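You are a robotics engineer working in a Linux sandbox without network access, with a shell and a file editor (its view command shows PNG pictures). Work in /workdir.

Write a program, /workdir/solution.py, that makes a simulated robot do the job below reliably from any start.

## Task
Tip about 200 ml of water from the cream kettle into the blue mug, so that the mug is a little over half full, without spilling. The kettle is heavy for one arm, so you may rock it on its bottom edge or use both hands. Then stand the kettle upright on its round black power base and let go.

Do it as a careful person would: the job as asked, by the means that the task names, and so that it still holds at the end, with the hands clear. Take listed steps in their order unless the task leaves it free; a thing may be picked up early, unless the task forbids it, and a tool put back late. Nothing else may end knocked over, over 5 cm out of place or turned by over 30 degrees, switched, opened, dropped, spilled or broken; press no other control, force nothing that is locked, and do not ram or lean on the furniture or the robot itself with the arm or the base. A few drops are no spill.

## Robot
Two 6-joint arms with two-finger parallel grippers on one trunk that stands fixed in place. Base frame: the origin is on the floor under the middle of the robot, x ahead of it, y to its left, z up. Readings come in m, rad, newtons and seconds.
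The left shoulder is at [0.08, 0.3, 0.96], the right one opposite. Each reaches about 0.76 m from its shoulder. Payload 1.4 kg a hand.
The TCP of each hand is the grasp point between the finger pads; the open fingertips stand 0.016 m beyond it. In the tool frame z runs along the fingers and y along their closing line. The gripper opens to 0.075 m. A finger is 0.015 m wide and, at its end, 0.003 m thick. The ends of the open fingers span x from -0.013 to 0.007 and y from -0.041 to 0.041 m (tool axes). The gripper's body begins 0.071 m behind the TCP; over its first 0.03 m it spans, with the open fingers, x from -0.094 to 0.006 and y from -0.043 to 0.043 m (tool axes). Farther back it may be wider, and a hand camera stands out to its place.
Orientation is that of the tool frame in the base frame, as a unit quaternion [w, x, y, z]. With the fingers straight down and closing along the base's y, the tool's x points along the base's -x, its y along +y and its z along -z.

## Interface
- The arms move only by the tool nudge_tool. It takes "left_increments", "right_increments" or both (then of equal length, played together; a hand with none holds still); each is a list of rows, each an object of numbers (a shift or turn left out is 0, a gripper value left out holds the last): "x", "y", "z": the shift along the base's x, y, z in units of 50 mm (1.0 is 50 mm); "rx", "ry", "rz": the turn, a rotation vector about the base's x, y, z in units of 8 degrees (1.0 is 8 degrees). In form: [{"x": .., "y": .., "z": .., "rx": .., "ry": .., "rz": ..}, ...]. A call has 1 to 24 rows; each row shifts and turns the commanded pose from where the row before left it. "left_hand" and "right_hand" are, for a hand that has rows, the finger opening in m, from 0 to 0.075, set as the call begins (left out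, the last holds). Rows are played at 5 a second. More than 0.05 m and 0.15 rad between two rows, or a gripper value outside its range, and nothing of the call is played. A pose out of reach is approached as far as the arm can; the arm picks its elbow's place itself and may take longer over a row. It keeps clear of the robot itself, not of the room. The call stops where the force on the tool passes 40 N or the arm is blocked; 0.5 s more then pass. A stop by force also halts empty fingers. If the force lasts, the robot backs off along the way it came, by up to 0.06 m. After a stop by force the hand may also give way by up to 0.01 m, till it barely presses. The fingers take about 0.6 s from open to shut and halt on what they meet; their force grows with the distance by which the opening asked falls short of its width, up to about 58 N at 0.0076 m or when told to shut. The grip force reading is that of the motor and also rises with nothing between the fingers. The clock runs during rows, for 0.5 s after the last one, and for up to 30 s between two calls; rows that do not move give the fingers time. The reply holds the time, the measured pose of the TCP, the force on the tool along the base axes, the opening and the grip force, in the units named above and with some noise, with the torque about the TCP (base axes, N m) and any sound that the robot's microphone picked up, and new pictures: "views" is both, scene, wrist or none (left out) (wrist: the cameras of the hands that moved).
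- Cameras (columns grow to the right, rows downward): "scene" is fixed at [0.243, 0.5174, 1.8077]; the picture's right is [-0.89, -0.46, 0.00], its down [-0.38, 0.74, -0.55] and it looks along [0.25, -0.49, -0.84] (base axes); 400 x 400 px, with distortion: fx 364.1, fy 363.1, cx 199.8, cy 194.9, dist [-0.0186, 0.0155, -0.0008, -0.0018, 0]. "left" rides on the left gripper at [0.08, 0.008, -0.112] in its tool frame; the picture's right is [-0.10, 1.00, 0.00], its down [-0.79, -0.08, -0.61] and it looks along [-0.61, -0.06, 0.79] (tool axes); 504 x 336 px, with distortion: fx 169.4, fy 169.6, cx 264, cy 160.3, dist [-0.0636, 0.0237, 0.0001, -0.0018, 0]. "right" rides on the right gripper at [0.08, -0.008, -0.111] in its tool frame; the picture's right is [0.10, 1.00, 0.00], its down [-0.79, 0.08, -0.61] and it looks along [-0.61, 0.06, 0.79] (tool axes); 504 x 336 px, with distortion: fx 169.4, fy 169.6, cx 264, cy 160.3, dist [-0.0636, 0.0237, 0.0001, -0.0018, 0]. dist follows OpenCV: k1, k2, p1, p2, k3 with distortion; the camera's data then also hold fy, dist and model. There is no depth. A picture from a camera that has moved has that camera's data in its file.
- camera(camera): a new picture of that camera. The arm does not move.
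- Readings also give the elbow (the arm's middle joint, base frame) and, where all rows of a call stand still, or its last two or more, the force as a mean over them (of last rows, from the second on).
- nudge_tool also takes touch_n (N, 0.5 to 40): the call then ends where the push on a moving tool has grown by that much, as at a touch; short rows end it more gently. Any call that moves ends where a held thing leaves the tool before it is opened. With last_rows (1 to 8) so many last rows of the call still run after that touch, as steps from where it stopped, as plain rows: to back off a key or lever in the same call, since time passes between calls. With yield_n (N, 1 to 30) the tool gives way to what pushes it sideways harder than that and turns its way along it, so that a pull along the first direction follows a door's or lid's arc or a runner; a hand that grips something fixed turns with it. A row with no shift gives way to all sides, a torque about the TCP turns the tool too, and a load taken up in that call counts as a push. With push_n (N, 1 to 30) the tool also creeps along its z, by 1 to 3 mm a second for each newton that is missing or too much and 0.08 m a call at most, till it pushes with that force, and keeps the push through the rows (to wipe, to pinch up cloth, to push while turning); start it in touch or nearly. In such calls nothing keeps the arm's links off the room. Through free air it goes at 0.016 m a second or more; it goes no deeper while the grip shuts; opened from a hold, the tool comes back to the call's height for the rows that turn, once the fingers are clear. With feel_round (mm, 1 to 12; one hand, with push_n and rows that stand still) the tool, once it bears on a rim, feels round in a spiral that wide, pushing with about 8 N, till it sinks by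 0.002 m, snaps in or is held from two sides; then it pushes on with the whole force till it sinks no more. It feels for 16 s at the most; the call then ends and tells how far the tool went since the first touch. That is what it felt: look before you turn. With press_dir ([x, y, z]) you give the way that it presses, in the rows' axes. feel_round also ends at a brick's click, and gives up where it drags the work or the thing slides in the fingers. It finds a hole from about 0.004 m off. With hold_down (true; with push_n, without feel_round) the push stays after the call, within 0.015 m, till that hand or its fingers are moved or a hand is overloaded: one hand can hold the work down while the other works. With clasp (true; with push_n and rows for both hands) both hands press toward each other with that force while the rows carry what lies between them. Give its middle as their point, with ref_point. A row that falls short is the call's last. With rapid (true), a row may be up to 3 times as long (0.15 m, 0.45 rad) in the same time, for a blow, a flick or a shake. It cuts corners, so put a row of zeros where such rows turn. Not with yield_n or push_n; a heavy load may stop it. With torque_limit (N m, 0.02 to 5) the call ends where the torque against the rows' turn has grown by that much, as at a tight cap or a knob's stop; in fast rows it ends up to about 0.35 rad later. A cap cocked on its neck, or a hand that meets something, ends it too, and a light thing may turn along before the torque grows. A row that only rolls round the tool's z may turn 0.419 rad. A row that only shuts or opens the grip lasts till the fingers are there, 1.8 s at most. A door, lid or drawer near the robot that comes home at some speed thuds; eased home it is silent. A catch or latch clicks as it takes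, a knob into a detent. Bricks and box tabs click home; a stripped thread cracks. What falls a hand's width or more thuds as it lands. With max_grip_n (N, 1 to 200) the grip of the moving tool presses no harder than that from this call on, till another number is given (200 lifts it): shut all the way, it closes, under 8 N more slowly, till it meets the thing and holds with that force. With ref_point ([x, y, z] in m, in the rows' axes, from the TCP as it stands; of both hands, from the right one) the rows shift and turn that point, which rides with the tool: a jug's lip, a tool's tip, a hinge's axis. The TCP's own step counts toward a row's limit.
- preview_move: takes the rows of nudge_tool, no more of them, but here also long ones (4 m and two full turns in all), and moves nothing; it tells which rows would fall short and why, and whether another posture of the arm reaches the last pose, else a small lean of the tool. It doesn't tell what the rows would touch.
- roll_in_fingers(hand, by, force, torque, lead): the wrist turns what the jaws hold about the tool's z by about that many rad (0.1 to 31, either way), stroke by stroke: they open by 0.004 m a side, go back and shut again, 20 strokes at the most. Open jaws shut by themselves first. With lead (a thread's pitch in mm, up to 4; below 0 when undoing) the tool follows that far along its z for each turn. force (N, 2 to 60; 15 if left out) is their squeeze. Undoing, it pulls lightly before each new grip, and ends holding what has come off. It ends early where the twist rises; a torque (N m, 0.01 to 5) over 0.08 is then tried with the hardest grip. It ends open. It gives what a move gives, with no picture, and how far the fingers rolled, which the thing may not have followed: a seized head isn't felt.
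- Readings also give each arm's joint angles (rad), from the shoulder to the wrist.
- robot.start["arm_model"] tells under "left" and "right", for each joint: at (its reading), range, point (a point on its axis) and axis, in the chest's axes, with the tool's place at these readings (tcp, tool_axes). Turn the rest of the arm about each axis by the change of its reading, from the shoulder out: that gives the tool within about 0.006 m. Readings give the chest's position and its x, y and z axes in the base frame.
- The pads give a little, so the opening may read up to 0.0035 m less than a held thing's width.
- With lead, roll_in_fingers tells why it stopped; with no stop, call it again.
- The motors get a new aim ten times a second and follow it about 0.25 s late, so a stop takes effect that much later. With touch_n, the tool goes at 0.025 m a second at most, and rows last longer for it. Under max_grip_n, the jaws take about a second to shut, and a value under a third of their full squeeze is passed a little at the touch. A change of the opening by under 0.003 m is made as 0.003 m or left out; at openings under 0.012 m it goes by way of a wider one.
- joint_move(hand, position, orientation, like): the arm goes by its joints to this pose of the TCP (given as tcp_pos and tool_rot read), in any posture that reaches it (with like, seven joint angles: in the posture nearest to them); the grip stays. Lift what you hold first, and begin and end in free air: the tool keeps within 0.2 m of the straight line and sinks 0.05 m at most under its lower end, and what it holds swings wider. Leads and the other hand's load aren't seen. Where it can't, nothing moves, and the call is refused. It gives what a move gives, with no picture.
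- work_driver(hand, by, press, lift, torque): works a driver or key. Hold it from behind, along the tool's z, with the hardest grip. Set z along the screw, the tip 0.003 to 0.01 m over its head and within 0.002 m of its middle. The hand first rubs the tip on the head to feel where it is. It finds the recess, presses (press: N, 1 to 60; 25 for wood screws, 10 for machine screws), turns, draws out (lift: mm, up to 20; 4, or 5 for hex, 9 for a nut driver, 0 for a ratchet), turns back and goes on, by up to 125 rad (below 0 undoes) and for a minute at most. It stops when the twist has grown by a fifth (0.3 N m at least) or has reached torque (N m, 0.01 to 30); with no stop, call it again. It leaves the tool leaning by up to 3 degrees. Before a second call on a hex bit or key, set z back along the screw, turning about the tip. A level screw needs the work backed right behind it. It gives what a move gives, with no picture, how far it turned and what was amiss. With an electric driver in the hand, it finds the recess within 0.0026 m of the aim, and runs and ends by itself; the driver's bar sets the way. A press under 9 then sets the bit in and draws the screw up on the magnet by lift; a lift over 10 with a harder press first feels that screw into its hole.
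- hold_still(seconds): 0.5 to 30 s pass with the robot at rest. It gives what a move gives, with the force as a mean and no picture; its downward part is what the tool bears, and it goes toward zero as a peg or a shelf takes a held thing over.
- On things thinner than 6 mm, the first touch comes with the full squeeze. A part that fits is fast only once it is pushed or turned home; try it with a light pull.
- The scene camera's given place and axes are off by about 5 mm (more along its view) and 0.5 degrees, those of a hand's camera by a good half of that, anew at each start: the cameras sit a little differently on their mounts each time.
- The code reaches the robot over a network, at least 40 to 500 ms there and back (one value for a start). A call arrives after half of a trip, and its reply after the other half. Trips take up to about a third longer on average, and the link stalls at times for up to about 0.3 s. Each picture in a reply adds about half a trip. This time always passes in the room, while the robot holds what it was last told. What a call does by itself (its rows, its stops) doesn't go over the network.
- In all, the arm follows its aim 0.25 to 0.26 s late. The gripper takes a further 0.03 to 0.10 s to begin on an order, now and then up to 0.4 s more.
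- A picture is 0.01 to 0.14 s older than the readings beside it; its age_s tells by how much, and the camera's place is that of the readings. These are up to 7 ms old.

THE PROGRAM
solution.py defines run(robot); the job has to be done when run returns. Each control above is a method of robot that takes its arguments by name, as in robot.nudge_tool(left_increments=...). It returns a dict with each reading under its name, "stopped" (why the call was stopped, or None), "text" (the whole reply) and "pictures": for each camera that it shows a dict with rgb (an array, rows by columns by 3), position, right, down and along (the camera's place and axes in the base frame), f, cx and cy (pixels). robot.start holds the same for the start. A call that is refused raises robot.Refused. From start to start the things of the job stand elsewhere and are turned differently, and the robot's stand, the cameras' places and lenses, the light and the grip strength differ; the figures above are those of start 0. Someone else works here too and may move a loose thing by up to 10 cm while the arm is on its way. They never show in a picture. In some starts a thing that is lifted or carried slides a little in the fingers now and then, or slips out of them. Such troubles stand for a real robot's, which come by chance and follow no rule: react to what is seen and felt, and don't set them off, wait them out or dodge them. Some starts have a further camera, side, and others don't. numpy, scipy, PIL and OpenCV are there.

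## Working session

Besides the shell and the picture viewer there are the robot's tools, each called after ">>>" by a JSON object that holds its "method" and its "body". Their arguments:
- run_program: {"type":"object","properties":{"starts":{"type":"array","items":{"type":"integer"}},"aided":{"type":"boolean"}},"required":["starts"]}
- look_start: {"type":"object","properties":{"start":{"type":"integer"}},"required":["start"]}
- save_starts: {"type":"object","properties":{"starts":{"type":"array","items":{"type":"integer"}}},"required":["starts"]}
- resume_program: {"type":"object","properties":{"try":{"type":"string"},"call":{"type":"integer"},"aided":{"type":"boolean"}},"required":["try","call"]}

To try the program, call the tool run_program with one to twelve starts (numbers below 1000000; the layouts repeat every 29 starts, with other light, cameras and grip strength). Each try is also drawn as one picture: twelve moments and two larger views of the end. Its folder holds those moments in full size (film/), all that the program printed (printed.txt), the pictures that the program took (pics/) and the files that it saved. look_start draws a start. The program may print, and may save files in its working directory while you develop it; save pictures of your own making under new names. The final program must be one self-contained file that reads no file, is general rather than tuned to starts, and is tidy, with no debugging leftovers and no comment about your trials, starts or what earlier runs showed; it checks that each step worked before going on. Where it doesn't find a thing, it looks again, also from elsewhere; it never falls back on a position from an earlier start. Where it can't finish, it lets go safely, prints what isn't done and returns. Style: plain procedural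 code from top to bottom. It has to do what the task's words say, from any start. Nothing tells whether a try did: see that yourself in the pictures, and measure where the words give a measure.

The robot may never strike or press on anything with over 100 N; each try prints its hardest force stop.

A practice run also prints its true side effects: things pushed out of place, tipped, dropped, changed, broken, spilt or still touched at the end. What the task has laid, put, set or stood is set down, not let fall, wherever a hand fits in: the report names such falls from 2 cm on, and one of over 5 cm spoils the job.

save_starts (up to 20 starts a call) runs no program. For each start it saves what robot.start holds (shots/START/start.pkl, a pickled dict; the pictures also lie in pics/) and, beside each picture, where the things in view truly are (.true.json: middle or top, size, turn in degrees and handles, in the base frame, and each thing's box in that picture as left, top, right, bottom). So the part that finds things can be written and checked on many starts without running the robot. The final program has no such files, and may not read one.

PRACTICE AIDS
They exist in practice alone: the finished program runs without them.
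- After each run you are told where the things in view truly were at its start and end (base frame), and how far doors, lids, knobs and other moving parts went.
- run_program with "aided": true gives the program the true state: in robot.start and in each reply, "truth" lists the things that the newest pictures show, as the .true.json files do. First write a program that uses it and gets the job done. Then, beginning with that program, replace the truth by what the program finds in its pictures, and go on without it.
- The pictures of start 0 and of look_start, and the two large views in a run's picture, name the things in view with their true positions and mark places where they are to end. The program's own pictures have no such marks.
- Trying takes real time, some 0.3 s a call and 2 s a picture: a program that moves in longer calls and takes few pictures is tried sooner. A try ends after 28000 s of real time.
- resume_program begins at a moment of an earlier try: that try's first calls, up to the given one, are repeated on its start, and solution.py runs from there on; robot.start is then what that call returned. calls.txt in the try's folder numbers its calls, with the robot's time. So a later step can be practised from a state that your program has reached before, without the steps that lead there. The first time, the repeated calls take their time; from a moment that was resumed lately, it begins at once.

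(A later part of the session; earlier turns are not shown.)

```bash
cd /workdir; ls; wc -l src/*.py; cat src/10_arm.py
```

```text
dev
pics
runs
shots
solution.py
src
start0
view
  208 src/10_arm.py
  379 src/20_see.py
  134 src/30_plan.py
  183 src/40_take.py
   79 src/50_carry.py
   85 src/dbg.py
 1068 total
import cv2
import numpy as np
from scipy.optimize import differential_evolution
from scipy.spatial.transform import Rotation

DEG = np.pi / 180
UP = np.array([0.0, 0.0, 1.0])

# The arms: joints are base turn, shoulder, elbow, wrist pitch, wrist yaw and roll.
SHOULDER = {"left": np.array([0.06, 0.3, 0.96]), "right": np.array([0.06, -0.3, 0.96])}
UPPER_ARM, FOREARM, WRIST_LINK, ELBOW_BEND = 0.264, 0.25234, 0.074, 0.24008
WRIST_TO_TCP = np.array([0.044, 0.0, 0.1663])
LEVEL_HAND = np.array([[0, 0, 1.0], [0, 1, 0], [-1, 0, 0]])
JOINT_LOW = np.array([-140, -85, 19, -86, -86, -116]) * DEG
JOINT_HIGH = np.array([140, 116, 170, 86, 86, 116]) * DEG
STIFFNESS = np.array([80, 80, 80, 10.5, 10.5, 10.5])
FRICTION = np.array([0.2, 0.7, 0.6, 0.45, 0.35, 0.35]) * DEG
DROOP = np.array([0.0, 0.3, -0.2, -0.5, 0.0, 0.0]) * DEG

# Each camera's error has twelve numbers: in the joints of its arm, then a turn and a shift on its mount.
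CAMERAS = {"left": np.arange(12), "right": 12 + np.arange(12), "scene": 24 + np.arange(12), "side": 36 + np.arange(12)}
HAND_DOUBT = np.r_[np.array([1, 1.8, 1.8, 3, 2, 2, 0.3, 0.3, 0.3]) * DEG, 0.0017, 0.0017, 0.0035]
FIXED_DOUBT = np.r_[np.zeros(6), np.full(3, 0.5 * DEG), 0.005, 0.005, 0.01]
JOINT_PLAY = 0.25 * DEG

# The newest reply, the cameras' errors and the doubt in them, what each arm was told, and what is known of the things.
state = {}


def unit(angle):
    return np.array([np.cos(angle), np.sin(angle), 0.0])


def bearing(vector):
    return np.arctan2(vector[1], vector[0])


def wrap(angle):
    return (angle + np.pi) % (2 * np.pi) - np.pi


def flat(vector):
    return np.hypot(vector[0], vector[1])


def turn(vector):
    return Rotation.from_rotvec(vector).as_matrix()


def turn_of(matrix):
    return Rotation.from_matrix(matrix).as_rotvec()


def about(axis, angle):
    c, s = np.cos(angle), np.sin(angle)
    if axis == "x":
        return np.array([[1, 0, 0], [0, c, -s], [0, s, c]])
    if axis == "y":
        return np.array([[c, 0, s], [0, 1, 0], [-s, 0, c]])
    return np.array([[c, -s, 0], [s, c, 0], [0, 0, 1]])


def hand(heading, pitch, roll=0.0):
    """Tool axes for fingers that point along heading and down by pitch; unrolled, the camera is underneath."""
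    return about("z", heading) @ about("y", pitch) @ about("x", roll) @ LEVEL_HAND


def joints_for(side, place, axes):
    """Joint angles for a tool pose, and the reach in m that is to spare there."""
    wrist = place - axes @ WRIST_TO_TCP - SHOULDER[side]
    swing = bearing(wrist)
    local = about("z", -swing) @ axes @ LEVEL_HAND.T
    yaw = np.arcsin(np.clip(local[1, 0], -1, 1))
    pitch = np.arctan2(-local[2, 0], local[0, 0])
    rest = (about("y", pitch) @ about("z", yaw)).T @ local
    out = flat(wrist) - 0.02 - WRIST_LINK * np.cos(pitch)
    up = wrist[2] + WRIST_LINK * np.sin(pitch)
    span = np.hypot(out, up)
    reached = min(span, UPPER_ARM + FOREARM - 0.0012)
    bend = np.arccos(max((reached**2 - UPPER_ARM**2 - FOREARM**2) / (2 * UPPER_ARM * FOREARM), -1))
    shoulder = np.arctan2(out, up) - np.arctan2(FOREARM * np.sin(bend), UPPER_ARM + FOREARM * np.cos(bend))
    elbow = bend + ELBOW_BEND
    angles = [swing, shoulder, elbow, pitch + np.pi / 2 - shoulder - elbow, yaw, np.arctan2(rest[2, 1], rest[1, 1])]
    return np.array(angles), UPPER_ARM + FOREARM - span


def arm_points(side, joints):
    """Shoulder, elbow, forearm's end, wrist and TCP for these joint angles, and the tool axes."""
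    swing, shoulder, elbow, wrist_pitch, yaw, roll = joints
    fore, pitch = shoulder + elbow - ELBOW_BEND, shoulder + elbow + wrist_pitch - np.pi / 2
    links = [[0.02, 0, 0], [UPPER_ARM * np.sin(shoulder), 0, UPPER_ARM * np.cos(shoulder)],
             [FOREARM * np.sin(fore), 0, FOREARM * np.cos(fore)],
             [WRIST_LINK * np.cos(pitch), 0, -WRIST_LINK * np.sin(pitch)]]
    points = np.cumsum(links, axis=0) @ about("z", swing).T + SHOULDER[side]
    axes = about("z", swing) @ about("y", pitch) @ about("z", yaw) @ about("x", roll) @ LEVEL_HAND
    return np.vstack([points, points[-1] + axes @ WRIST_TO_TCP]), axes


def pose_for(side, joints):
    points, axes = arm_points(side, joints)
    return points[-1], axes


def joint_error(side):
    return state["errors"][CAMERAS[side][:6]]


def joints_to(side, place, axes):
    """As joints_for, but as the joints will read: allows for the error last seen in their readings."""
    joints, spare = joints_for(side, place, axes)
    return joints - joint_error(side), spare


def spare_reach(side, place, axes):
    """Reach to spare at a pose; below zero it is too far, or beyond a joint's range."""
    joints, spare = joints_to(side, place, axes)
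    beyond = np.delete(np.maximum(JOINT_LOW - joints, joints - JOINT_HIGH), 2).max()
    return min(spare, -0.3 * beyond)


def give(side, joints, load):
    """How far each joint has to be told beyond its angle for the TCP to exert a load (force, then torque)."""
    place, axes = pose_for(side, joints)
    nearby = [pose_for(side, joints + 1e-5 * step) for step in np.eye(6)]
    levers = np.array([np.r_[p - place, turn_of(a @ axes.T)] for p, a in nearby]) / 1e-5
    return levers @ load / STIFFNESS


def measured(side):
    w, x, y, z = state["reply"][side + "_tool_rot"]
    return np.array(state["reply"][side + "_tcp_pos"]), Rotation.from_quat([x, y, z, w]).as_matrix()


def grip_width(side):
    return state["reply"][side + "_grip_width"]


def read_joints(side):
    return joints_for(side, *measured(side))[0]


def actual(side):
    return pose_for(side, read_joints(side) + joint_error(side))


def sent(side):
    return pose_for(side, state[side]["joints"] + joint_error(side))


def restart_from_here(side, told=None):
    """Takes the arm to be meant where it is. Unless its command is known, it hangs free and a little short of it."""
    arm, joints = state[side], read_joints(side)
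    arm.update(joints=joints, told=told or pose_for(side, joints + DROOP + FRICTION * arm["way"]))


def eased(count):
    return (1 - np.cos(np.pi * np.arange(1, count + 1) / count)) / 2


def follow(robot, side, poses, opening=None, loads=None, **options):
    """Takes a hand through poses, allowing for the joints' droop and friction and for loads. False if it was stopped."""
    arm, rows = state[side], []
    for index, (place, axes) in enumerate(poses):
        joints = joints_to(side, place, axes)[0]
        arm["way"] = np.clip(arm["way"] + (joints - arm["joints"]) / (0.4 * DEG), -1, 1)
        arm["joints"] = joints
        aim = joints + DROOP + FRICTION * arm["way"]
        if loads is not None:
            extra = give(side, joints, loads[index])
            aim = aim + extra + 0.1 * np.abs(extra) * arm["way"]
        (start, start_axes), (goal, goal_axes) = arm["told"], pose_for(side, np.clip(aim, JOINT_LOW, JOINT_HIGH))
        shift, spin = goal - start, turn_of(goal_axes @ start_axes.T)
        count = int(max(np.linalg.norm(shift) / 0.048, np.linalg.norm(spin) / 0.145)) + 1
        rows += [dict(zip(("x", "y", "z", "rx", "ry", "rz"), (np.r_[shift / 0.05, spin / (8 * DEG)] / count).tolist()))] * count
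        arm["told"] = goal, goal_axes
    if opening is not None:
        options[side + "_hand"] = opening
    for first in range(0, len(rows), 24):
        state["reply"] = robot.nudge_tool(**{side + "_increments": rows[first:first + 24]}, **options)
        if state["reply"]["stopped"]:
            print(f"The {side} arm was stopped: {state['reply']['stopped'][:90]}")
            restart_from_here(side, told=measured(side))
            return False
    return True


def move(robot, side, place, axes=None, pace=4 * DEG, **options):
    """A move in which the joints turn together, starting and ending gently, by pace a row on average."""
    start = state[side]["joints"] + joint_error(side)
    goal = joints_for(side, place, sent(side)[1] if axes is None else axes)[0]
    path = [pose_for(side, start + (goal - start) * share) for share in eased(int(np.abs(goal - start).max() / pace) + 2)]
    return follow(robot, side, path + path[-1:], **options)


def set_fingers(robot, side, opening, force=200, rows=5):
    return follow(robot, side, [sent(side)] * rows, opening, max_grip_n=force)


def settle(robot, side, within=0.003):
    """In free air, shifts the command till the hand reads where it was sent."""
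    for _ in range(3):
        (place, axes), (goal, goal_axes), (told, told_axes) = actual(side), sent(side), state[side]["told"]
        if np.linalg.norm(place - goal) < within:
            break
        state[side]["told"] = told + 0.7 * (place - goal), turn(0.5 * turn_of(axes @ goal_axes.T)) @ told_axes
        if not follow(robot, side, [sent(side)] * 3):
            return False
    return True
```

```bash
cd /workdir; cat src/30_plan.py src/50_carry.py
```

```text
# Places on the kettle, in its own axes, and its weight with the water in N.
TOE, LIP = np.array([0.08, 0, 0]), np.array([0.0767, 0, 0.196])
BAR, KNOB = np.array([-0.1225, 0, 0.14]), np.array([0.013, 0, 0.215])
MIDDLE_OF_MASS, WEIGHT, RESTING = np.array([-0.004, 0, 0.085]), 14.0, 0.15

# Balls (x, y, z, radius) that cover a hand in its tool axes and the kettle in its own.
HAND_BALLS = np.array([[-0.003, 0, 0, 0.02], [-0.025, 0, -0.035, 0.04], [-0.044, 0, -0.09, 0.062],
                       [-0.044, 0, -0.15, 0.05], [0.07, 0, -0.115, 0.035], [0.025, 0, -0.13, 0.03]])
KETTLE_BALLS = np.array([[0, 0, 0.04, 0.09], [0, 0, 0.11, 0.08], [0, 0, 0.175, 0.07], [0.06, 0, 0.185, 0.025],
                         [-0.11, 0, 0.06, 0.035], [-0.11, 0, 0.15, 0.04]])
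CAMERA_PLACE = {"left": np.array([0.08, 0.008, -0.112]), "right": np.array([0.08, -0.008, -0.111])}
CAMERA_AXES = np.array([[0, 1, 0], [-0.79, 0, -0.61], [-0.61, 0, 0.79]])
OTHER = {"left": "right", "right": "left"}


def kettle_with(local, point, spout, tilt):
    """The kettle's origin and axes when a place on it is at point."""
    axes = kettle_axes(spout, tilt)
    return point - axes @ local, axes


def hand_on(origin, axes):
    """The hand's pose that goes with a pose of the held kettle."""
    place, tool = state["grasp"]
    return origin + axes @ place, axes @ tool


def held_kettle(side, hand_pose=actual):
    place, tool = state["grasp"]
    point, axes = hand_pose(side)
    axes = axes @ tool.T
    return point - axes @ place, axes


def carrying_load(origin, axes):
    lever = axes @ (MIDDLE_OF_MASS - state["grasp"][0])
    return state["weight"] * np.r_[UP, np.cross(lever, UP)]


def sag(side, kettle, load):
    """The way from the hand to its command when it holds the kettle in this pose."""
    joints = joints_to(side, *hand_on(*kettle))[0]
    return pose_for(side, joints + give(side, joints, load) + DROOP)[0] - pose_for(side, joints)[0]


def placed(balls, origin, axes):
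    return np.c_[origin + balls[:, :3] @ axes.T, balls[:, 3]]


def arm_balls(side, place, axes):
    points = arm_points(side, joints_for(side, place, axes)[0])[0]
    links = np.vstack([np.linspace(a, b, 5) for a, b in zip(points[:3], points[1:4])])
    return np.vstack([placed(HAND_BALLS, place, axes), np.c_[links, np.full(len(links), 0.045)]])


def gap(first, second):
    return (np.linalg.norm(first[:, None, :3] - second[None, :, :3], axis=2) - first[:, None, 3] - second[None, :, 3]).min()


def lip_pose(values):
    """The kettle's origin and axes for its lip's place and its spout bearing, tilt and lean."""
    axes = kettle_axes(*values[3:])
    return values[:3] - axes @ LIP, axes


def lip_values(origin, axes):
    return np.r_[origin + axes @ LIP, Rotation.from_matrix(axes).as_euler("ZXY")[[0, 2, 1]]]


def tipped_kettle(values):
    return [(kettle_outline, *lip_pose(values))]


def pouring_values(mug, spout, tilt, higher=0.0):
    """The lip is over the mug's near half, as low as it can be with the foot clear of what lies on the bench."""
    drop = (kettle_axes(spout, tilt) @ (LIP - TOE))[2]
    lip = np.r_[mug[:2], max(BENCH + 0.125, BENCH + 0.085 + drop) + higher] - 0.014 * unit(spout)
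    return np.r_[lip, spout, tilt, 0.0]


def pouring_cost(side, mug, spout):
    """Low where the arm sags little, has room to move and is far from its wrist's limits."""
    worst = 0
    for tilt in np.array([45, 65, 85]) * DEG:
        kettle = lip_pose(pouring_values(mug, spout, tilt))
        joints, spare = joints_to(side, *hand_on(*kettle))
        room = np.minimum(joints - JOINT_LOW, JOINT_HIGH - joints).min()
        balls = placed(KETTLE_BALLS, *kettle)
        worst = max(worst, np.linalg.norm(sag(side, kettle, carrying_load(*kettle))) + 0.15 * max(abs(joints[4]) - 66 * DEG, 0)
                    + 0.5 * max(12 * DEG - room, 0) + 2 * max(0.03 - spare, 0) + max(0.13 - (balls[:, 0] - balls[:, 3]).min(), 0))
    return worst


def pouring_way(side, mug):
    """The best bearing for the spout."""
    spouts = bearing(np.r_[mug[:2], 0] - SHOULDER[side]) + np.arange(-20, 121, 4) * DEG
    return min(spouts, key=lambda spout: pouring_cost(side, mug, spout))


def view_margin(points, eye, axes):
    """How far points lie inside the part of a hand's picture that its shut fingers leave free, as a tangent."""
    right, down, along = CAMERA_AXES @ axes.T @ (points - eye).T
    across, down = np.abs(right) / np.maximum(along, 0.01), down / np.maximum(along, 0.01)
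    return np.min([1.35 - across, 0.9 - np.abs(down), 0.8 * (across - 0.75 * down - 0.21)])


def watching_pose(side, mug, spout):
    """A pose from which this hand's camera looks into the mug and at the lip, clear of the kettle and the other arm."""
    sweep = [lip_pose(pouring_values(mug, spout, tilt * DEG)) for tilt in (45, 65, 85)]
    busy = np.vstack([np.vstack([placed(KETTLE_BALLS, *pose), arm_balls(OTHER[side], *hand_on(*pose))]) for pose in sweep])
    rim = np.r_[mug[:2], BENCH + MUG_HEIGHT]
    busy = np.vstack([busy, np.r_[rim, 0.05], np.r_[state["kettle"][:2], BENCH, 0.25]])
    wanted = rim + np.vstack([ring(0.04, -MUG_HEIGHT, 8), ring(0.04, 0, 8), ring(0.02, 0.05, 4)])

    def pose(choice):
        around, elevation, distance, heading, pitch, roll = choice
        eye = rim + distance * (np.cos(elevation) * unit(around) + np.sin(elevation) * UP)
        axes = hand(bearing(rim - SHOULDER[side]) + heading, pitch, roll)
        return eye - axes @ CAMERA_PLACE[side], axes

    def cost(choice):
        (around, elevation, distance), (place, axes) = choice[:3], pose(choice)
        eye, balls = place + axes @ CAMERA_PLACE[side], arm_balls(side, place, axes)
        lowest = (balls[:6, 2] - balls[:6, 3]).min()
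        return (20 * max(0.03 - spare_reach(side, place, axes), 0) + 20 * max(0.04 - gap(balls, busy), 0)
                + 20 * max(BENCH + 0.13 - lowest, 0) + 4 * abs(distance - 0.17) + 1.5 * abs(elevation - 50 * DEG)
                + 0.8 * max(abs(wrap(around - spout)) - 80 * DEG, 0)
                + 2 * max(0.15 - view_margin(wanted, eye, axes), 0))

    around = bearing(SHOULDER[side] - rim)
    bounds = [(around - 2.2, around + 2.2), (0.6, 1.2), (0.13, 0.28), (-1.4, 1.4), (-0.4, 1.5), (-2.0, 2.0)]
    return pose(differential_evolution(cost, bounds, popsize=8, maxiter=70, seed=0, polish=False).x)


def smooth(share):
    share = np.clip(share, 0, 1)
    return share * share * (3 - 2 * share)


def resting_load(origin, axes, share):
    """What the hand exerts to balance the kettle on its toe and to take a share of its weight off the toe."""
    lever = axes @ (state["grasp"][0] - TOE)
    way = np.cross(axes[:, 1], lever)
    moment = np.cross(axes @ (MIDDLE_OF_MASS - TOE), state["weight"] * UP) @ axes[:, 1]
    load = share * carrying_load(origin, axes) + (1 - share) * np.r_[moment * way / (way @ way), 0, 0, 0]
    return load * min(np.arccos(min(axes[2, 2], 1)) / (4 * DEG), 1)


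def carry(robot, side, poses, shares=1.0, **options):
    """Takes the held kettle through poses, bearing these shares of its weight."""
    loads = [resting_load(*pose, share) for pose, share in zip(poses, np.broadcast_to(shares, len(poses)))]
    return follow(robot, side, [hand_on(*pose) for pose in poses], loads=loads, **options)


def flight(side, resting, waiting):
    """Poses and shares of the weight, for one call, from the kettle on its toe to a place on the way to waiting.

    The stretched arm sags too far to pause, so it takes up the weight, rises by the shoulder alone and is drawn in till it can."""
    low = joints_for(side, *hand_on(*on_toe(resting)))[0]
    high = joints_for(side, *hand_on(*lip_pose(waiting)))[0]
    turned, poses, shares, aims = wrap(waiting[3:5] - resting[2:]), [], [], []
    for stage in np.linspace(0, 3, 300):
        drawn = np.clip(stage - 2, 0, 1) ** 1.5
        joints = low + (high - low) * drawn + (1 - drawn) * smooth((stage - 0.6) / 1.9) * np.array([0, -10, 0, 10, 0, 0]) * DEG
        poses.append(kettle_with(state["grasp"][0], pose_for(side, joints)[0], *(resting[2:] + drawn * turned)))
        shares.append(np.interp(stage, [0, 1], [RESTING, 1]))
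        aims.append(hand_on(*poses[-1])[0] + sag(side, poses[-1], resting_load(*poses[-1], shares[-1])))
        if drawn > 0.5 and np.linalg.norm(aims[-1] - hand_on(*poses[-1])[0]) < 0.085:
            break
    slowness = np.interp(np.arange(len(aims) - 1), [80, 100, 150, 180], [1, 1.8, 1.8, 1])
    length = np.r_[0, np.cumsum(np.linalg.norm(np.diff(aims, axis=0), axis=1) * slowness)]
    times = np.r_[0, np.cumsum(np.minimum(np.arange(22, 0, -1), 4))]
    picks = np.minimum(np.searchsorted(length, length[-1] * times / times[-1]), len(aims) - 1)
    return [poses[pick] for pick in picks], np.array(shares)[picks]


def swing_kettle(robot, side, goal, pace=1.0):
    """Carries the kettle through the air to these values of lip and angles."""
    start = lip_values(*held_kettle(side, sent))
    way = np.r_[goal[:3] - start[:3], wrap(goal[3:] - start[3:])]
    count = int(max(np.linalg.norm(way[:3]) / 0.015, np.abs(way[3:]).max() / (2 * DEG)) / pace) + 2
    return carry(robot, side, [lip_pose(start + way * share) for share in np.r_[eased(count), 1]])


def on_toe(values):
    """The kettle's origin and axes for the x and y of its toe on the base, its spout bearing and its tilt."""
    return kettle_with(TOE, np.r_[values[:2], FOOT], *values[2:])


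def toe_values(back, aside, tilt):
    """The toe so far back from its seat and so far toward the arm's side."""
    x, y, spout = state["kettle"][:3]
    return np.r_[[x, y] + (about("z", spout) @ (TOE - [back, -aside, 0]))[:2], spout, tilt]


def walk(robot, side, start, goal):
    """Slides the toe across the base, with most of the weight taken off it meanwhile."""
    poses = [on_toe(start + (goal - start) * share) for share in np.r_[0, 0, 0, eased(13), 1, 1, 1, 1, 1]]
    return carry(robot, side, poses, np.interp(np.arange(21), [-1, 3, 16, 19], [RESTING, 0.75, 0.75, RESTING]))


def lift_kettle(robot, side, waiting):
    """Rocks the kettle onto its toe, draws it back across the base, lifts it and carries it to wait above the mug."""
    shares, rocked, drawn = np.r_[eased(7), 1], toe_values(0, 0, 9 * DEG), toe_values(0.09, 0.01, 20 * DEG)
    if not carry(robot, side, [on_toe(toe_values(0, 0, rocked[3] * share)) for share in shares], RESTING * shares):
        return False
    TELL(robot, side, "rocked")
    if not walk(robot, side, rocked, drawn):
        return False
    TELL(robot, side, "walked")
    return carry(robot, side, *flight(side, drawn, waiting)) and swing_kettle(robot, side, waiting)
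```

```bash
cd /workdir; cat src/40_take.py; cat src/dbg.py; cat dev/mk.sh; cat dev/e27.py
```

```text
def park(robot, side, swing=35 * DEG):
    """Folds an arm up and out of the way."""
    swing *= np.sign(SHOULDER[side][1])
    place = sent(side)[0]
    if place[2] < BENCH + 0.11:
        move(robot, side, np.r_[place[:2], BENCH + 0.12])
    return move(robot, side, SHOULDER[side] + 0.27 * unit(swing) + 0.16 * UP, hand(swing, 50 * DEG))


def find(robot, model, likeness, extra=(), near=None):
    """Searches the fixed cameras' pictures for a thing. Gives its values and the picture that showed it."""
    for camera in state["fixed"]:
        picture = look(robot, camera)
        values = search(picture, model, likeness, extra, near)
        if values is not None:
            return values, picture
    return None, None


def find_anywhere(robot, model, likeness, extra=(), free=tuple(SHOULDER)):
    """As find; if need be, it moves the free arms out of the way and looks with their cameras too."""
    values = find(robot, model, likeness, extra)[0]
    for swing in (70 * DEG, -15 * DEG, 15 * DEG):
        for side in free:
            if values is None and park(robot, side, swing):
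                values = find(robot, model, likeness, extra)[0]
            if values is None:
                values = search(look(robot, side), model, likeness, extra)
    return values


def kettle_pose():
    x, y, spout = state["kettle"][:3]
    return np.array([x, y, FOOT]), kettle_axes(spout)


def sight_kettle(robot, side):
    """Finds the standing kettle anew, and where this hand truly is beside it."""
    values, picture = find(robot, standing_kettle, kettle_likeness, (0.003, 0.003), state["kettle"])
    pictures = ([] if values is None else [picture]) + [look(robot, side)]
    values = fit(pictures, standing_kettle, state["kettle"] if values is None else values, [0.02, 0.02, 0.15, 0.003, 0.003],
                 16 if joint_error(side).any() else 44, 8)
    if values is not None:
        state["kettle"] = values
    return values is not None


def kettle_stays(robot):
    """Just before a grasp: False if a fixed camera shows that the kettle has been moved."""
    values = find(robot, standing_kettle, kettle_likeness, (0.003, 0.003), state["kettle"])[0]
    return values is None or flat(values - state["kettle"]) < 0.012


def face_kettle(robot, side):
    """Looks at the kettle from well back, and from elsewhere if that fails."""
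    for aside in (0, 20, -20):
        centre = kettle_pose()[0]
        heading = bearing(centre - SHOULDER[side]) + aside * DEG
        move(robot, side, centre - 0.3 * unit(heading) + 0.24 * UP, hand(heading, 45 * DEG), opening=0.06)
        settle(robot, side, 0.008)
        if sight_kettle(robot, side):
            return True
        park(robot, side)
        values = find_anywhere(robot, standing_kettle, kettle_likeness, (0.003, 0.003))
        if values is None:
            break
        state["kettle"] = values
    return False


def wanted_turn(side):
    """The turn that brings the handle round to where this hand can take it."""
    return wrap(bearing(kettle_pose()[0] - SHOULDER[side]) + 58 * DEG - state["kettle"][2])


def knob_stroke(side):
    """The grasp on the knob and the turn that the arm's reach allows in one go. At full stretch the fingertips have to do."""
    (centre, axes), angle, choices = kettle_pose(), wanted_turn(side), []
    knob = centre + axes @ KNOB
    for half in np.linspace(min(abs(angle) / 2, 30 * DEG), min(abs(angle) / 2, 8 * DEG), 8):
        for short in (0, 0.003, 0.006, 0.009):
            tool, spin = hand(bearing(knob - SHOULDER[side]) - np.sign(angle) * half, -7 * DEG), about("z", 2 * np.sign(angle) * half)
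            place = knob - short * tool[:, 2]
            spare = min(spare_reach(side, place, tool), spare_reach(side, centre + spin @ (place - centre), spin @ tool))
            choices.append((0.02 * half - 0.6 * short + min(spare, 0.01) + min(spare, 0.002), place, tool, 2 * np.sign(angle) * half))
    return max(choices, key=lambda choice: choice[0])[1:]


def let_go(robot, side, opening):
    """Opens the fingers once the arm has stopped pushing."""
    for _ in range(4):
        restart_from_here(side, told=state[side]["told"])
        follow(robot, side, [sent(side)] * 3)
        set_fingers(robot, side, opening)
        if grip_width(side) > opening - 0.008:
            break


def turn_once(robot, side):
    """Takes the lid's knob and turns the kettle on its base by one stroke."""
    place, axes, angle = knob_stroke(side)
    heading, before = bearing(axes[:, 2]), kettle_pose()[0]
    move(robot, side, place - 0.15 * unit(heading) + 0.035 * UP, hand(heading, 27 * DEG))
    if not sight_kettle(robot, side) or flat(kettle_pose()[0] - before) > 0.025:
        return
    place, axes, angle = knob_stroke(side)
    if (move(robot, side, place - 0.07 * unit(heading) + 0.025 * UP, axes, 3 * DEG) and kettle_stays(robot)
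            and move(robot, side, place - 0.015 * unit(heading) + 0.012 * UP, axes, 2 * DEG) and move(robot, side, place, axes, 1.5 * DEG)):
        settle(robot, side, 0.004)
        set_fingers(robot, side, 0.0, 35, 7)
        DEBUG_SAY(robot, side, f"knob spare {spare_reach(side, place, axes) * 1000:.0f} turn {angle / DEG:.0f}")
        if 0.008 < grip_width(side) < 0.028:
            centre, shares = kettle_pose()[0], np.r_[eased(int(abs(angle) / (3 * DEG)) + 2), 1, 1]
            spins = [about("z", angle * share) for share in shares]
            follow(robot, side, [(centre + spin @ (place - centre), spin @ axes) for spin in spins],
                   loads=[np.r_[0, 0, 0, 0, 0, 0.3 * np.sign(angle)]] * len(spins))
            DEBUG_SAY(robot, side, "turned")
        let_go(robot, side, 0.06)
    place, axes = sent(side)
    move(robot, side, place + 0.02 * UP - 0.025 * axes[:, 2], pace=2 * DEG)
    move(robot, side, place + 0.03 * UP - 0.11 * axes[:, 2], pace=3 * DEG)


def turn_kettle(robot, side):
    for _ in range(8):
        if not face_kettle(robot, side):
            return False
        if abs(wanted_turn(side)) < 9 * DEG:
            return True
        turn_once(robot, side)
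    return abs(wanted_turn(side)) < 25 * DEG


def handle_grasp():
    origin, axes = kettle_pose()
    return origin + axes @ BAR, axes @ hand(-85 * DEG, -5 * DEG)


def note_grasp(side, origin, axes):
    place, tool = actual(side)
    state["grasp"] = axes.T @ (place - origin), axes.T @ tool


def see_grasp(robot, side):
    """Measures in the hand's own picture how the kettle sits in the fingers."""
    origin, axes = held_kettle(side)

    def kettle_in_hand(values):
        turned = axes @ turn(values[3:])
        return [(kettle_outline, origin + axes @ BAR + values[:3] - turned @ BAR, turned)]

    values = fit([look(robot, side)], kettle_in_hand, np.zeros(6), np.repeat([0.005, 4 * DEG], 3), learn=False)
    if values is not None:
        note_grasp(side, *kettle_in_hand(values)[0][1:])
    return values is not None


def take_handle(robot, side):
    """Takes the handle from the side, one finger between it and the kettle."""
    before, axes = handle_grasp()
    heading = bearing(axes[:, 2])
    move(robot, side, before - 0.14 * unit(heading) + 0.08 * UP, hand(heading + 10 * DEG, 30 * DEG), opening=0.05)
    if not sight_kettle(robot, side) or flat(handle_grasp()[0] - before) > 0.025:
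        return False
    place, axes = handle_grasp()
    if (move(robot, side, place - 0.07 * axes[:, 2] + 0.05 * UP, axes) and move(robot, side, place - 0.05 * axes[:, 2], pace=2 * DEG)
            and settle(robot, side) and kettle_stays(robot) and move(robot, side, place, axes, 2 * DEG) and settle(robot, side)):
        set_fingers(robot, side, 0.0, rows=6)
        DEBUG_SAY(robot, side, "handle")
        note_grasp(side, *kettle_pose())
        if 0.017 < grip_width(side) < 0.027 and see_grasp(robot, side):
            return True
        let_go(robot, side, 0.05)
    leave_handle(robot, side)
    return False


def leave_handle(robot, side):
    place, axes = sent(side)
    move(robot, side, place - 0.055 * axes[:, 2], pace=2 * DEG)
    move(robot, side, place - 0.09 * axes[:, 2] + 0.11 * UP)


import pickle
np.set_printoptions(precision=3, suppress=True, linewidth=170)
LOG = []; FITS = []; TRUTH = []
def fmt(v, n=1): return '[' + ' '.join(f'{x:.{n}f}' for x in v) + ']'
def truth():
    T = {}
    for t in TRUTH:
        if t['name'] == 'mug' and t['centre'][0] > 0.72: continue
        T[t['name']] = t
    return T
def true_kettle():
    k = truth()['kettle']; a = k['yaw'] * DEG
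    return np.r_[k['centre'][:2], 0.876] - 0.0315 * unit(a), a
def true_pose():
    T = truth(); A, B = [], []
    for n, key, p in (('kettle', 'centre', (-0.0315, 0, 0.098)), ('kettle', 'handles', (-0.1255, 0, 0.113)), ('kettle lid', 'pivot', (-0.0617, 0, 0.199)),
                      ('kettle lid', 'centre', (-0.0037, -0.0005, 0.199)), ('kettle switch', 'pivot', (-0.036, 0.0625, 0.022)), ('kettle switch', 'centre', (-0.0555, 0.0963, 0.022))):
        if n in T and (key == 'pivot' or abs(T[n].get('now', 0)) < 0.5): A.append(p); B.append(np.reshape(T[n][key], -1))
    if len(A) < 2: return None
    if len(A) == 2:
        k = T['kettle']; K = kettle_axes((k['yaw'] + 180) * DEG, k['tilt'] * DEG); return B[0] - K @ A[0], K
    A, B = np.array(A), np.array(B); K = Rotation.align_vectors(B - B.mean(0), A - A.mean(0))[0].as_matrix()
    return B.mean(0) - K @ A.mean(0), K
def angles(K):
    y = K[:, 1]; sp = bearing(y) - np.pi / 2; M = about('z', -sp) @ K
    return np.array([wrap(sp), np.arctan2(M[0, 2], M[0, 0]), np.arcsin(y[2])]) / DEG
def true_mug():
    k = truth()['mug']; a = k['yaw'] * DEG
    return np.r_[k['centre'][:2], 0.86] - 0.019 * unit(a), a
def DEBUG_FIT(pictures, model, values, prior, found, in_sight):
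    n = 48; d = values - prior
    s = f"  fit{len(FITS)} {model.__name__[:9]} " + ' '.join(f"{p['camera'][:2]}{fmt(values[CAMERAS[p['camera']][:6]] / DEG) if p['camera'] in SHOULDER else ''}q{found[k]:.2f}/{in_sight[k]:.2f}" for k, p in enumerate(pictures))
    s += f" d{fmt(d[n:] * 1000, 0)}"
    if model is standing_kettle and 'kettle' in truth(): c, a = true_kettle(); s += f" err{fmt((values[n:n+2] - c[:2]) * 1000, 0)}{wrap(values[n+2] - a - np.pi) / DEG:.0f}"
    if VERBOSE: print(s)
    else: open('fits.txt', 'a').write(s + '\n')
    FITS.append(1); ims = []
    for k, p in enumerate(pictures):
        px, _, kinds, _ = outline_in(p, model, values); z = 2 if p['f'] < 250 else 3
        im = p['rgb'][..., ::-1].copy(); im[p['layers'][..., 2] < 0.5, 2] = 110; im = cv2.resize(im, None, fx=z, fy=z, interpolation=cv2.INTER_CUBIC); u = (px + 0.5) * z - 0.5
        for x, kk in zip(u, kinds): cv2.circle(im, tuple(np.round(x * 16).astype(int).tolist()), 16, [(0, 255, 0), (0, 255, 255), (0, 0, 255)][int(kk)], -1, cv2.LINE_AA, 4)
        lo = np.clip(u.min(0) - 50, 0, [im.shape[1] - 50, im.shape[0] - 50]).astype(int); hi = np.maximum(u.max(0) + 50, lo + 50).astype(int)
        cv2.imwrite(f"fit{len(FITS)-1:02d}_{p['camera']}.jpg", im[lo[1]:hi[1], lo[0]:hi[0]])
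VERBOSE = False
def DEBUG_SAY(robot, side, tag=''):
    r = state["reply"]; p, R = actual(side); w = sent(side); T = truth()
    s = f"{tag} #{robot.n} t{r['clock']:.0f} e{fmt((p-w[0])*1000,0)} r{fmt(turn_of(R@w[1].T)/DEG,0)} w{grip_width(side)*1000:.1f} lag{np.linalg.norm(state[side]['told'][0] - measured(side)[0]) * 1000:.0f}"
    s += f" F{fmt(r[side + '_force'], 0)}"
    k = T.get('kettle')
    if k: s += f" K{fmt(true_kettle()[0][:2],3)} y{k['yaw']:.0f} t{k['tilt']}"
    k = T.get('kettle base')
    if k: s += f" B{fmt(k['centre'][:2],3)} y{k['yaw']:.0f}"
    for n in ('kettle lid', 'kettle switch'):
        if n in T and abs(T[n]['now']) > 0.5: s += f" {n[7:]}{T[n]['now']}"
    print(s)
def fv(v): return fmt(v[:3] * 1000, 0) + fmt(wrap(v[3:]) / DEG)
def TELL(robot, side, tag=''):
    robot.camera(camera='scene'); DEBUG_SAY(robot, side, tag); tp = true_pose()
    if tp: h = held_kettle(side); print('    true', fmt(angles(tp[1])), 'true-held', fv(lip_values(*tp) - lip_values(*h)), 'toe', fmt((tp[0] + tp[1] @ TOE - h[0] - h[1] @ TOE) * 1000, 0), 'toe on base', fmt((tp[0] + tp[1] @ TOE - np.r_[truth().get('kettle base', {'centre': state['kettle']})['centre'][:2], FOOT]) @ about('z', angles(tp[1])[0] * DEG) * 1000, 0))
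STATES = {}
RESUMED = None
class Spy:
    def __init__(self, robot):
        self.robot, self.start, self.Refused, self.n = robot, robot.start, robot.Refused, RESUMED[0] if RESUMED else 0
    def __getattr__(self, name):
        def call(*a, **k):
            r = getattr(self.robot, name)(*a, **k); self.n += 1
            if 'truth' in r: TRUTH[:] = r['truth']
            STATES[self.n] = pickle.dumps({k: v for k, v in state.items() if k not in ('reply', 'pictures')} | {'reply': {k: v for k, v in (r if 'clock' in r and 'left_tcp_pos' in r else state['reply']).items() if k != 'pictures'}})
            pickle.dump(STATES, open('states.pkl', 'wb'))
            return r
        return call
def begin(robot):
    state["reply"] = robot.start; TRUTH[:] = robot.start.get('truth', [])
    if RESUMED: state.update(pickle.loads(RESUMED[1]))
    else:
        state["fixed"] = ["scene"] + (["side"] if "side" in robot.start["pictures"] else [])
        state["errors"], state["doubt"] = np.zeros(48), np.diag(np.r_[HAND_DOUBT, HAND_DOUBT, FIXED_DOUBT, FIXED_DOUBT] ** 2)
        for side in SHOULDER:
            state[side] = {"way": np.zeros(6)}
            restart_from_here(side, told=measured(side))
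    state.setdefault('weight', WEIGHT)
    return Spy(robot)
#!/bin/sh
# mk.sh NAME [RUN CALL [KEY]]
cd /workdir; cat $(ls src/[1-8]*.py) src/dbg.py dev/$1.py > solution.py
[ -n "$2" ] && python -c "
import pickle;print('\\nRESUMED =',repr(($3,pickle.load(open('runs/$2/states.pkl','rb'))[${4:-$3}])))" >> solution.py
python -c "import ast;ast.parse(open('solution.py').read())"
def run(robot):
    robot = begin(robot); side = state['arm']; other = OTHER[side]
    if RESUMED: see_grasp(robot, side); TELL(robot, side, 'start')
    mug = state['mug']; spout = state['spout'] = pouring_way(side, mug)
    waiting = pouring_values(mug, spout, 45 * DEG, 0.06)
    if not lift_kettle(robot, side, waiting): return
    TELL(robot, side, 'hop')
    before = state['grasp']; see_grasp(robot, side); print('slip', fmt((state['grasp'][0] - before[0]) * 1000), fmt(turn_of(state['grasp'][1] @ before[1].T) / DEG))
    TELL(robot, side, 'regrasp')
    move(robot, other, *watching_pose(other, mug, spout), opening=0.0); settle(robot, other, 0.006)
    pics = [look(robot, c) for c in state['fixed'] + [other]]
    m = fit(pics, standing_mug, mug, [0.005, 0.005, 0.1], 44, 8); print('mug', m, true_mug())
    settle(robot, other, 0.003)
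    for t in (50, 55, 58):
        carry(robot, side, [lip_pose(pouring_values(mug, spout, t * DEG, 0.03))] * 3)
    pics = [look(robot, c) for c in state['fixed'] + [other]]
    m = fit(pics, standing_mug, mug, [0.005, 0.005, 0.1], 16, 8); print('mug', m)
    tv = lip_values(*true_pose()); g = lip_values(*held_kettle(side))
    for P in (pics[:1], pics[:-1][::-1], pics[::-1]):
        v = fit(P, tipped_kettle, g, np.repeat([0.02, 5 * DEG], 3), 20, 8, learn=False)
        print('fit-true', None if v is None else fv(v - tv), 'held-true', fv(g - tv))
```

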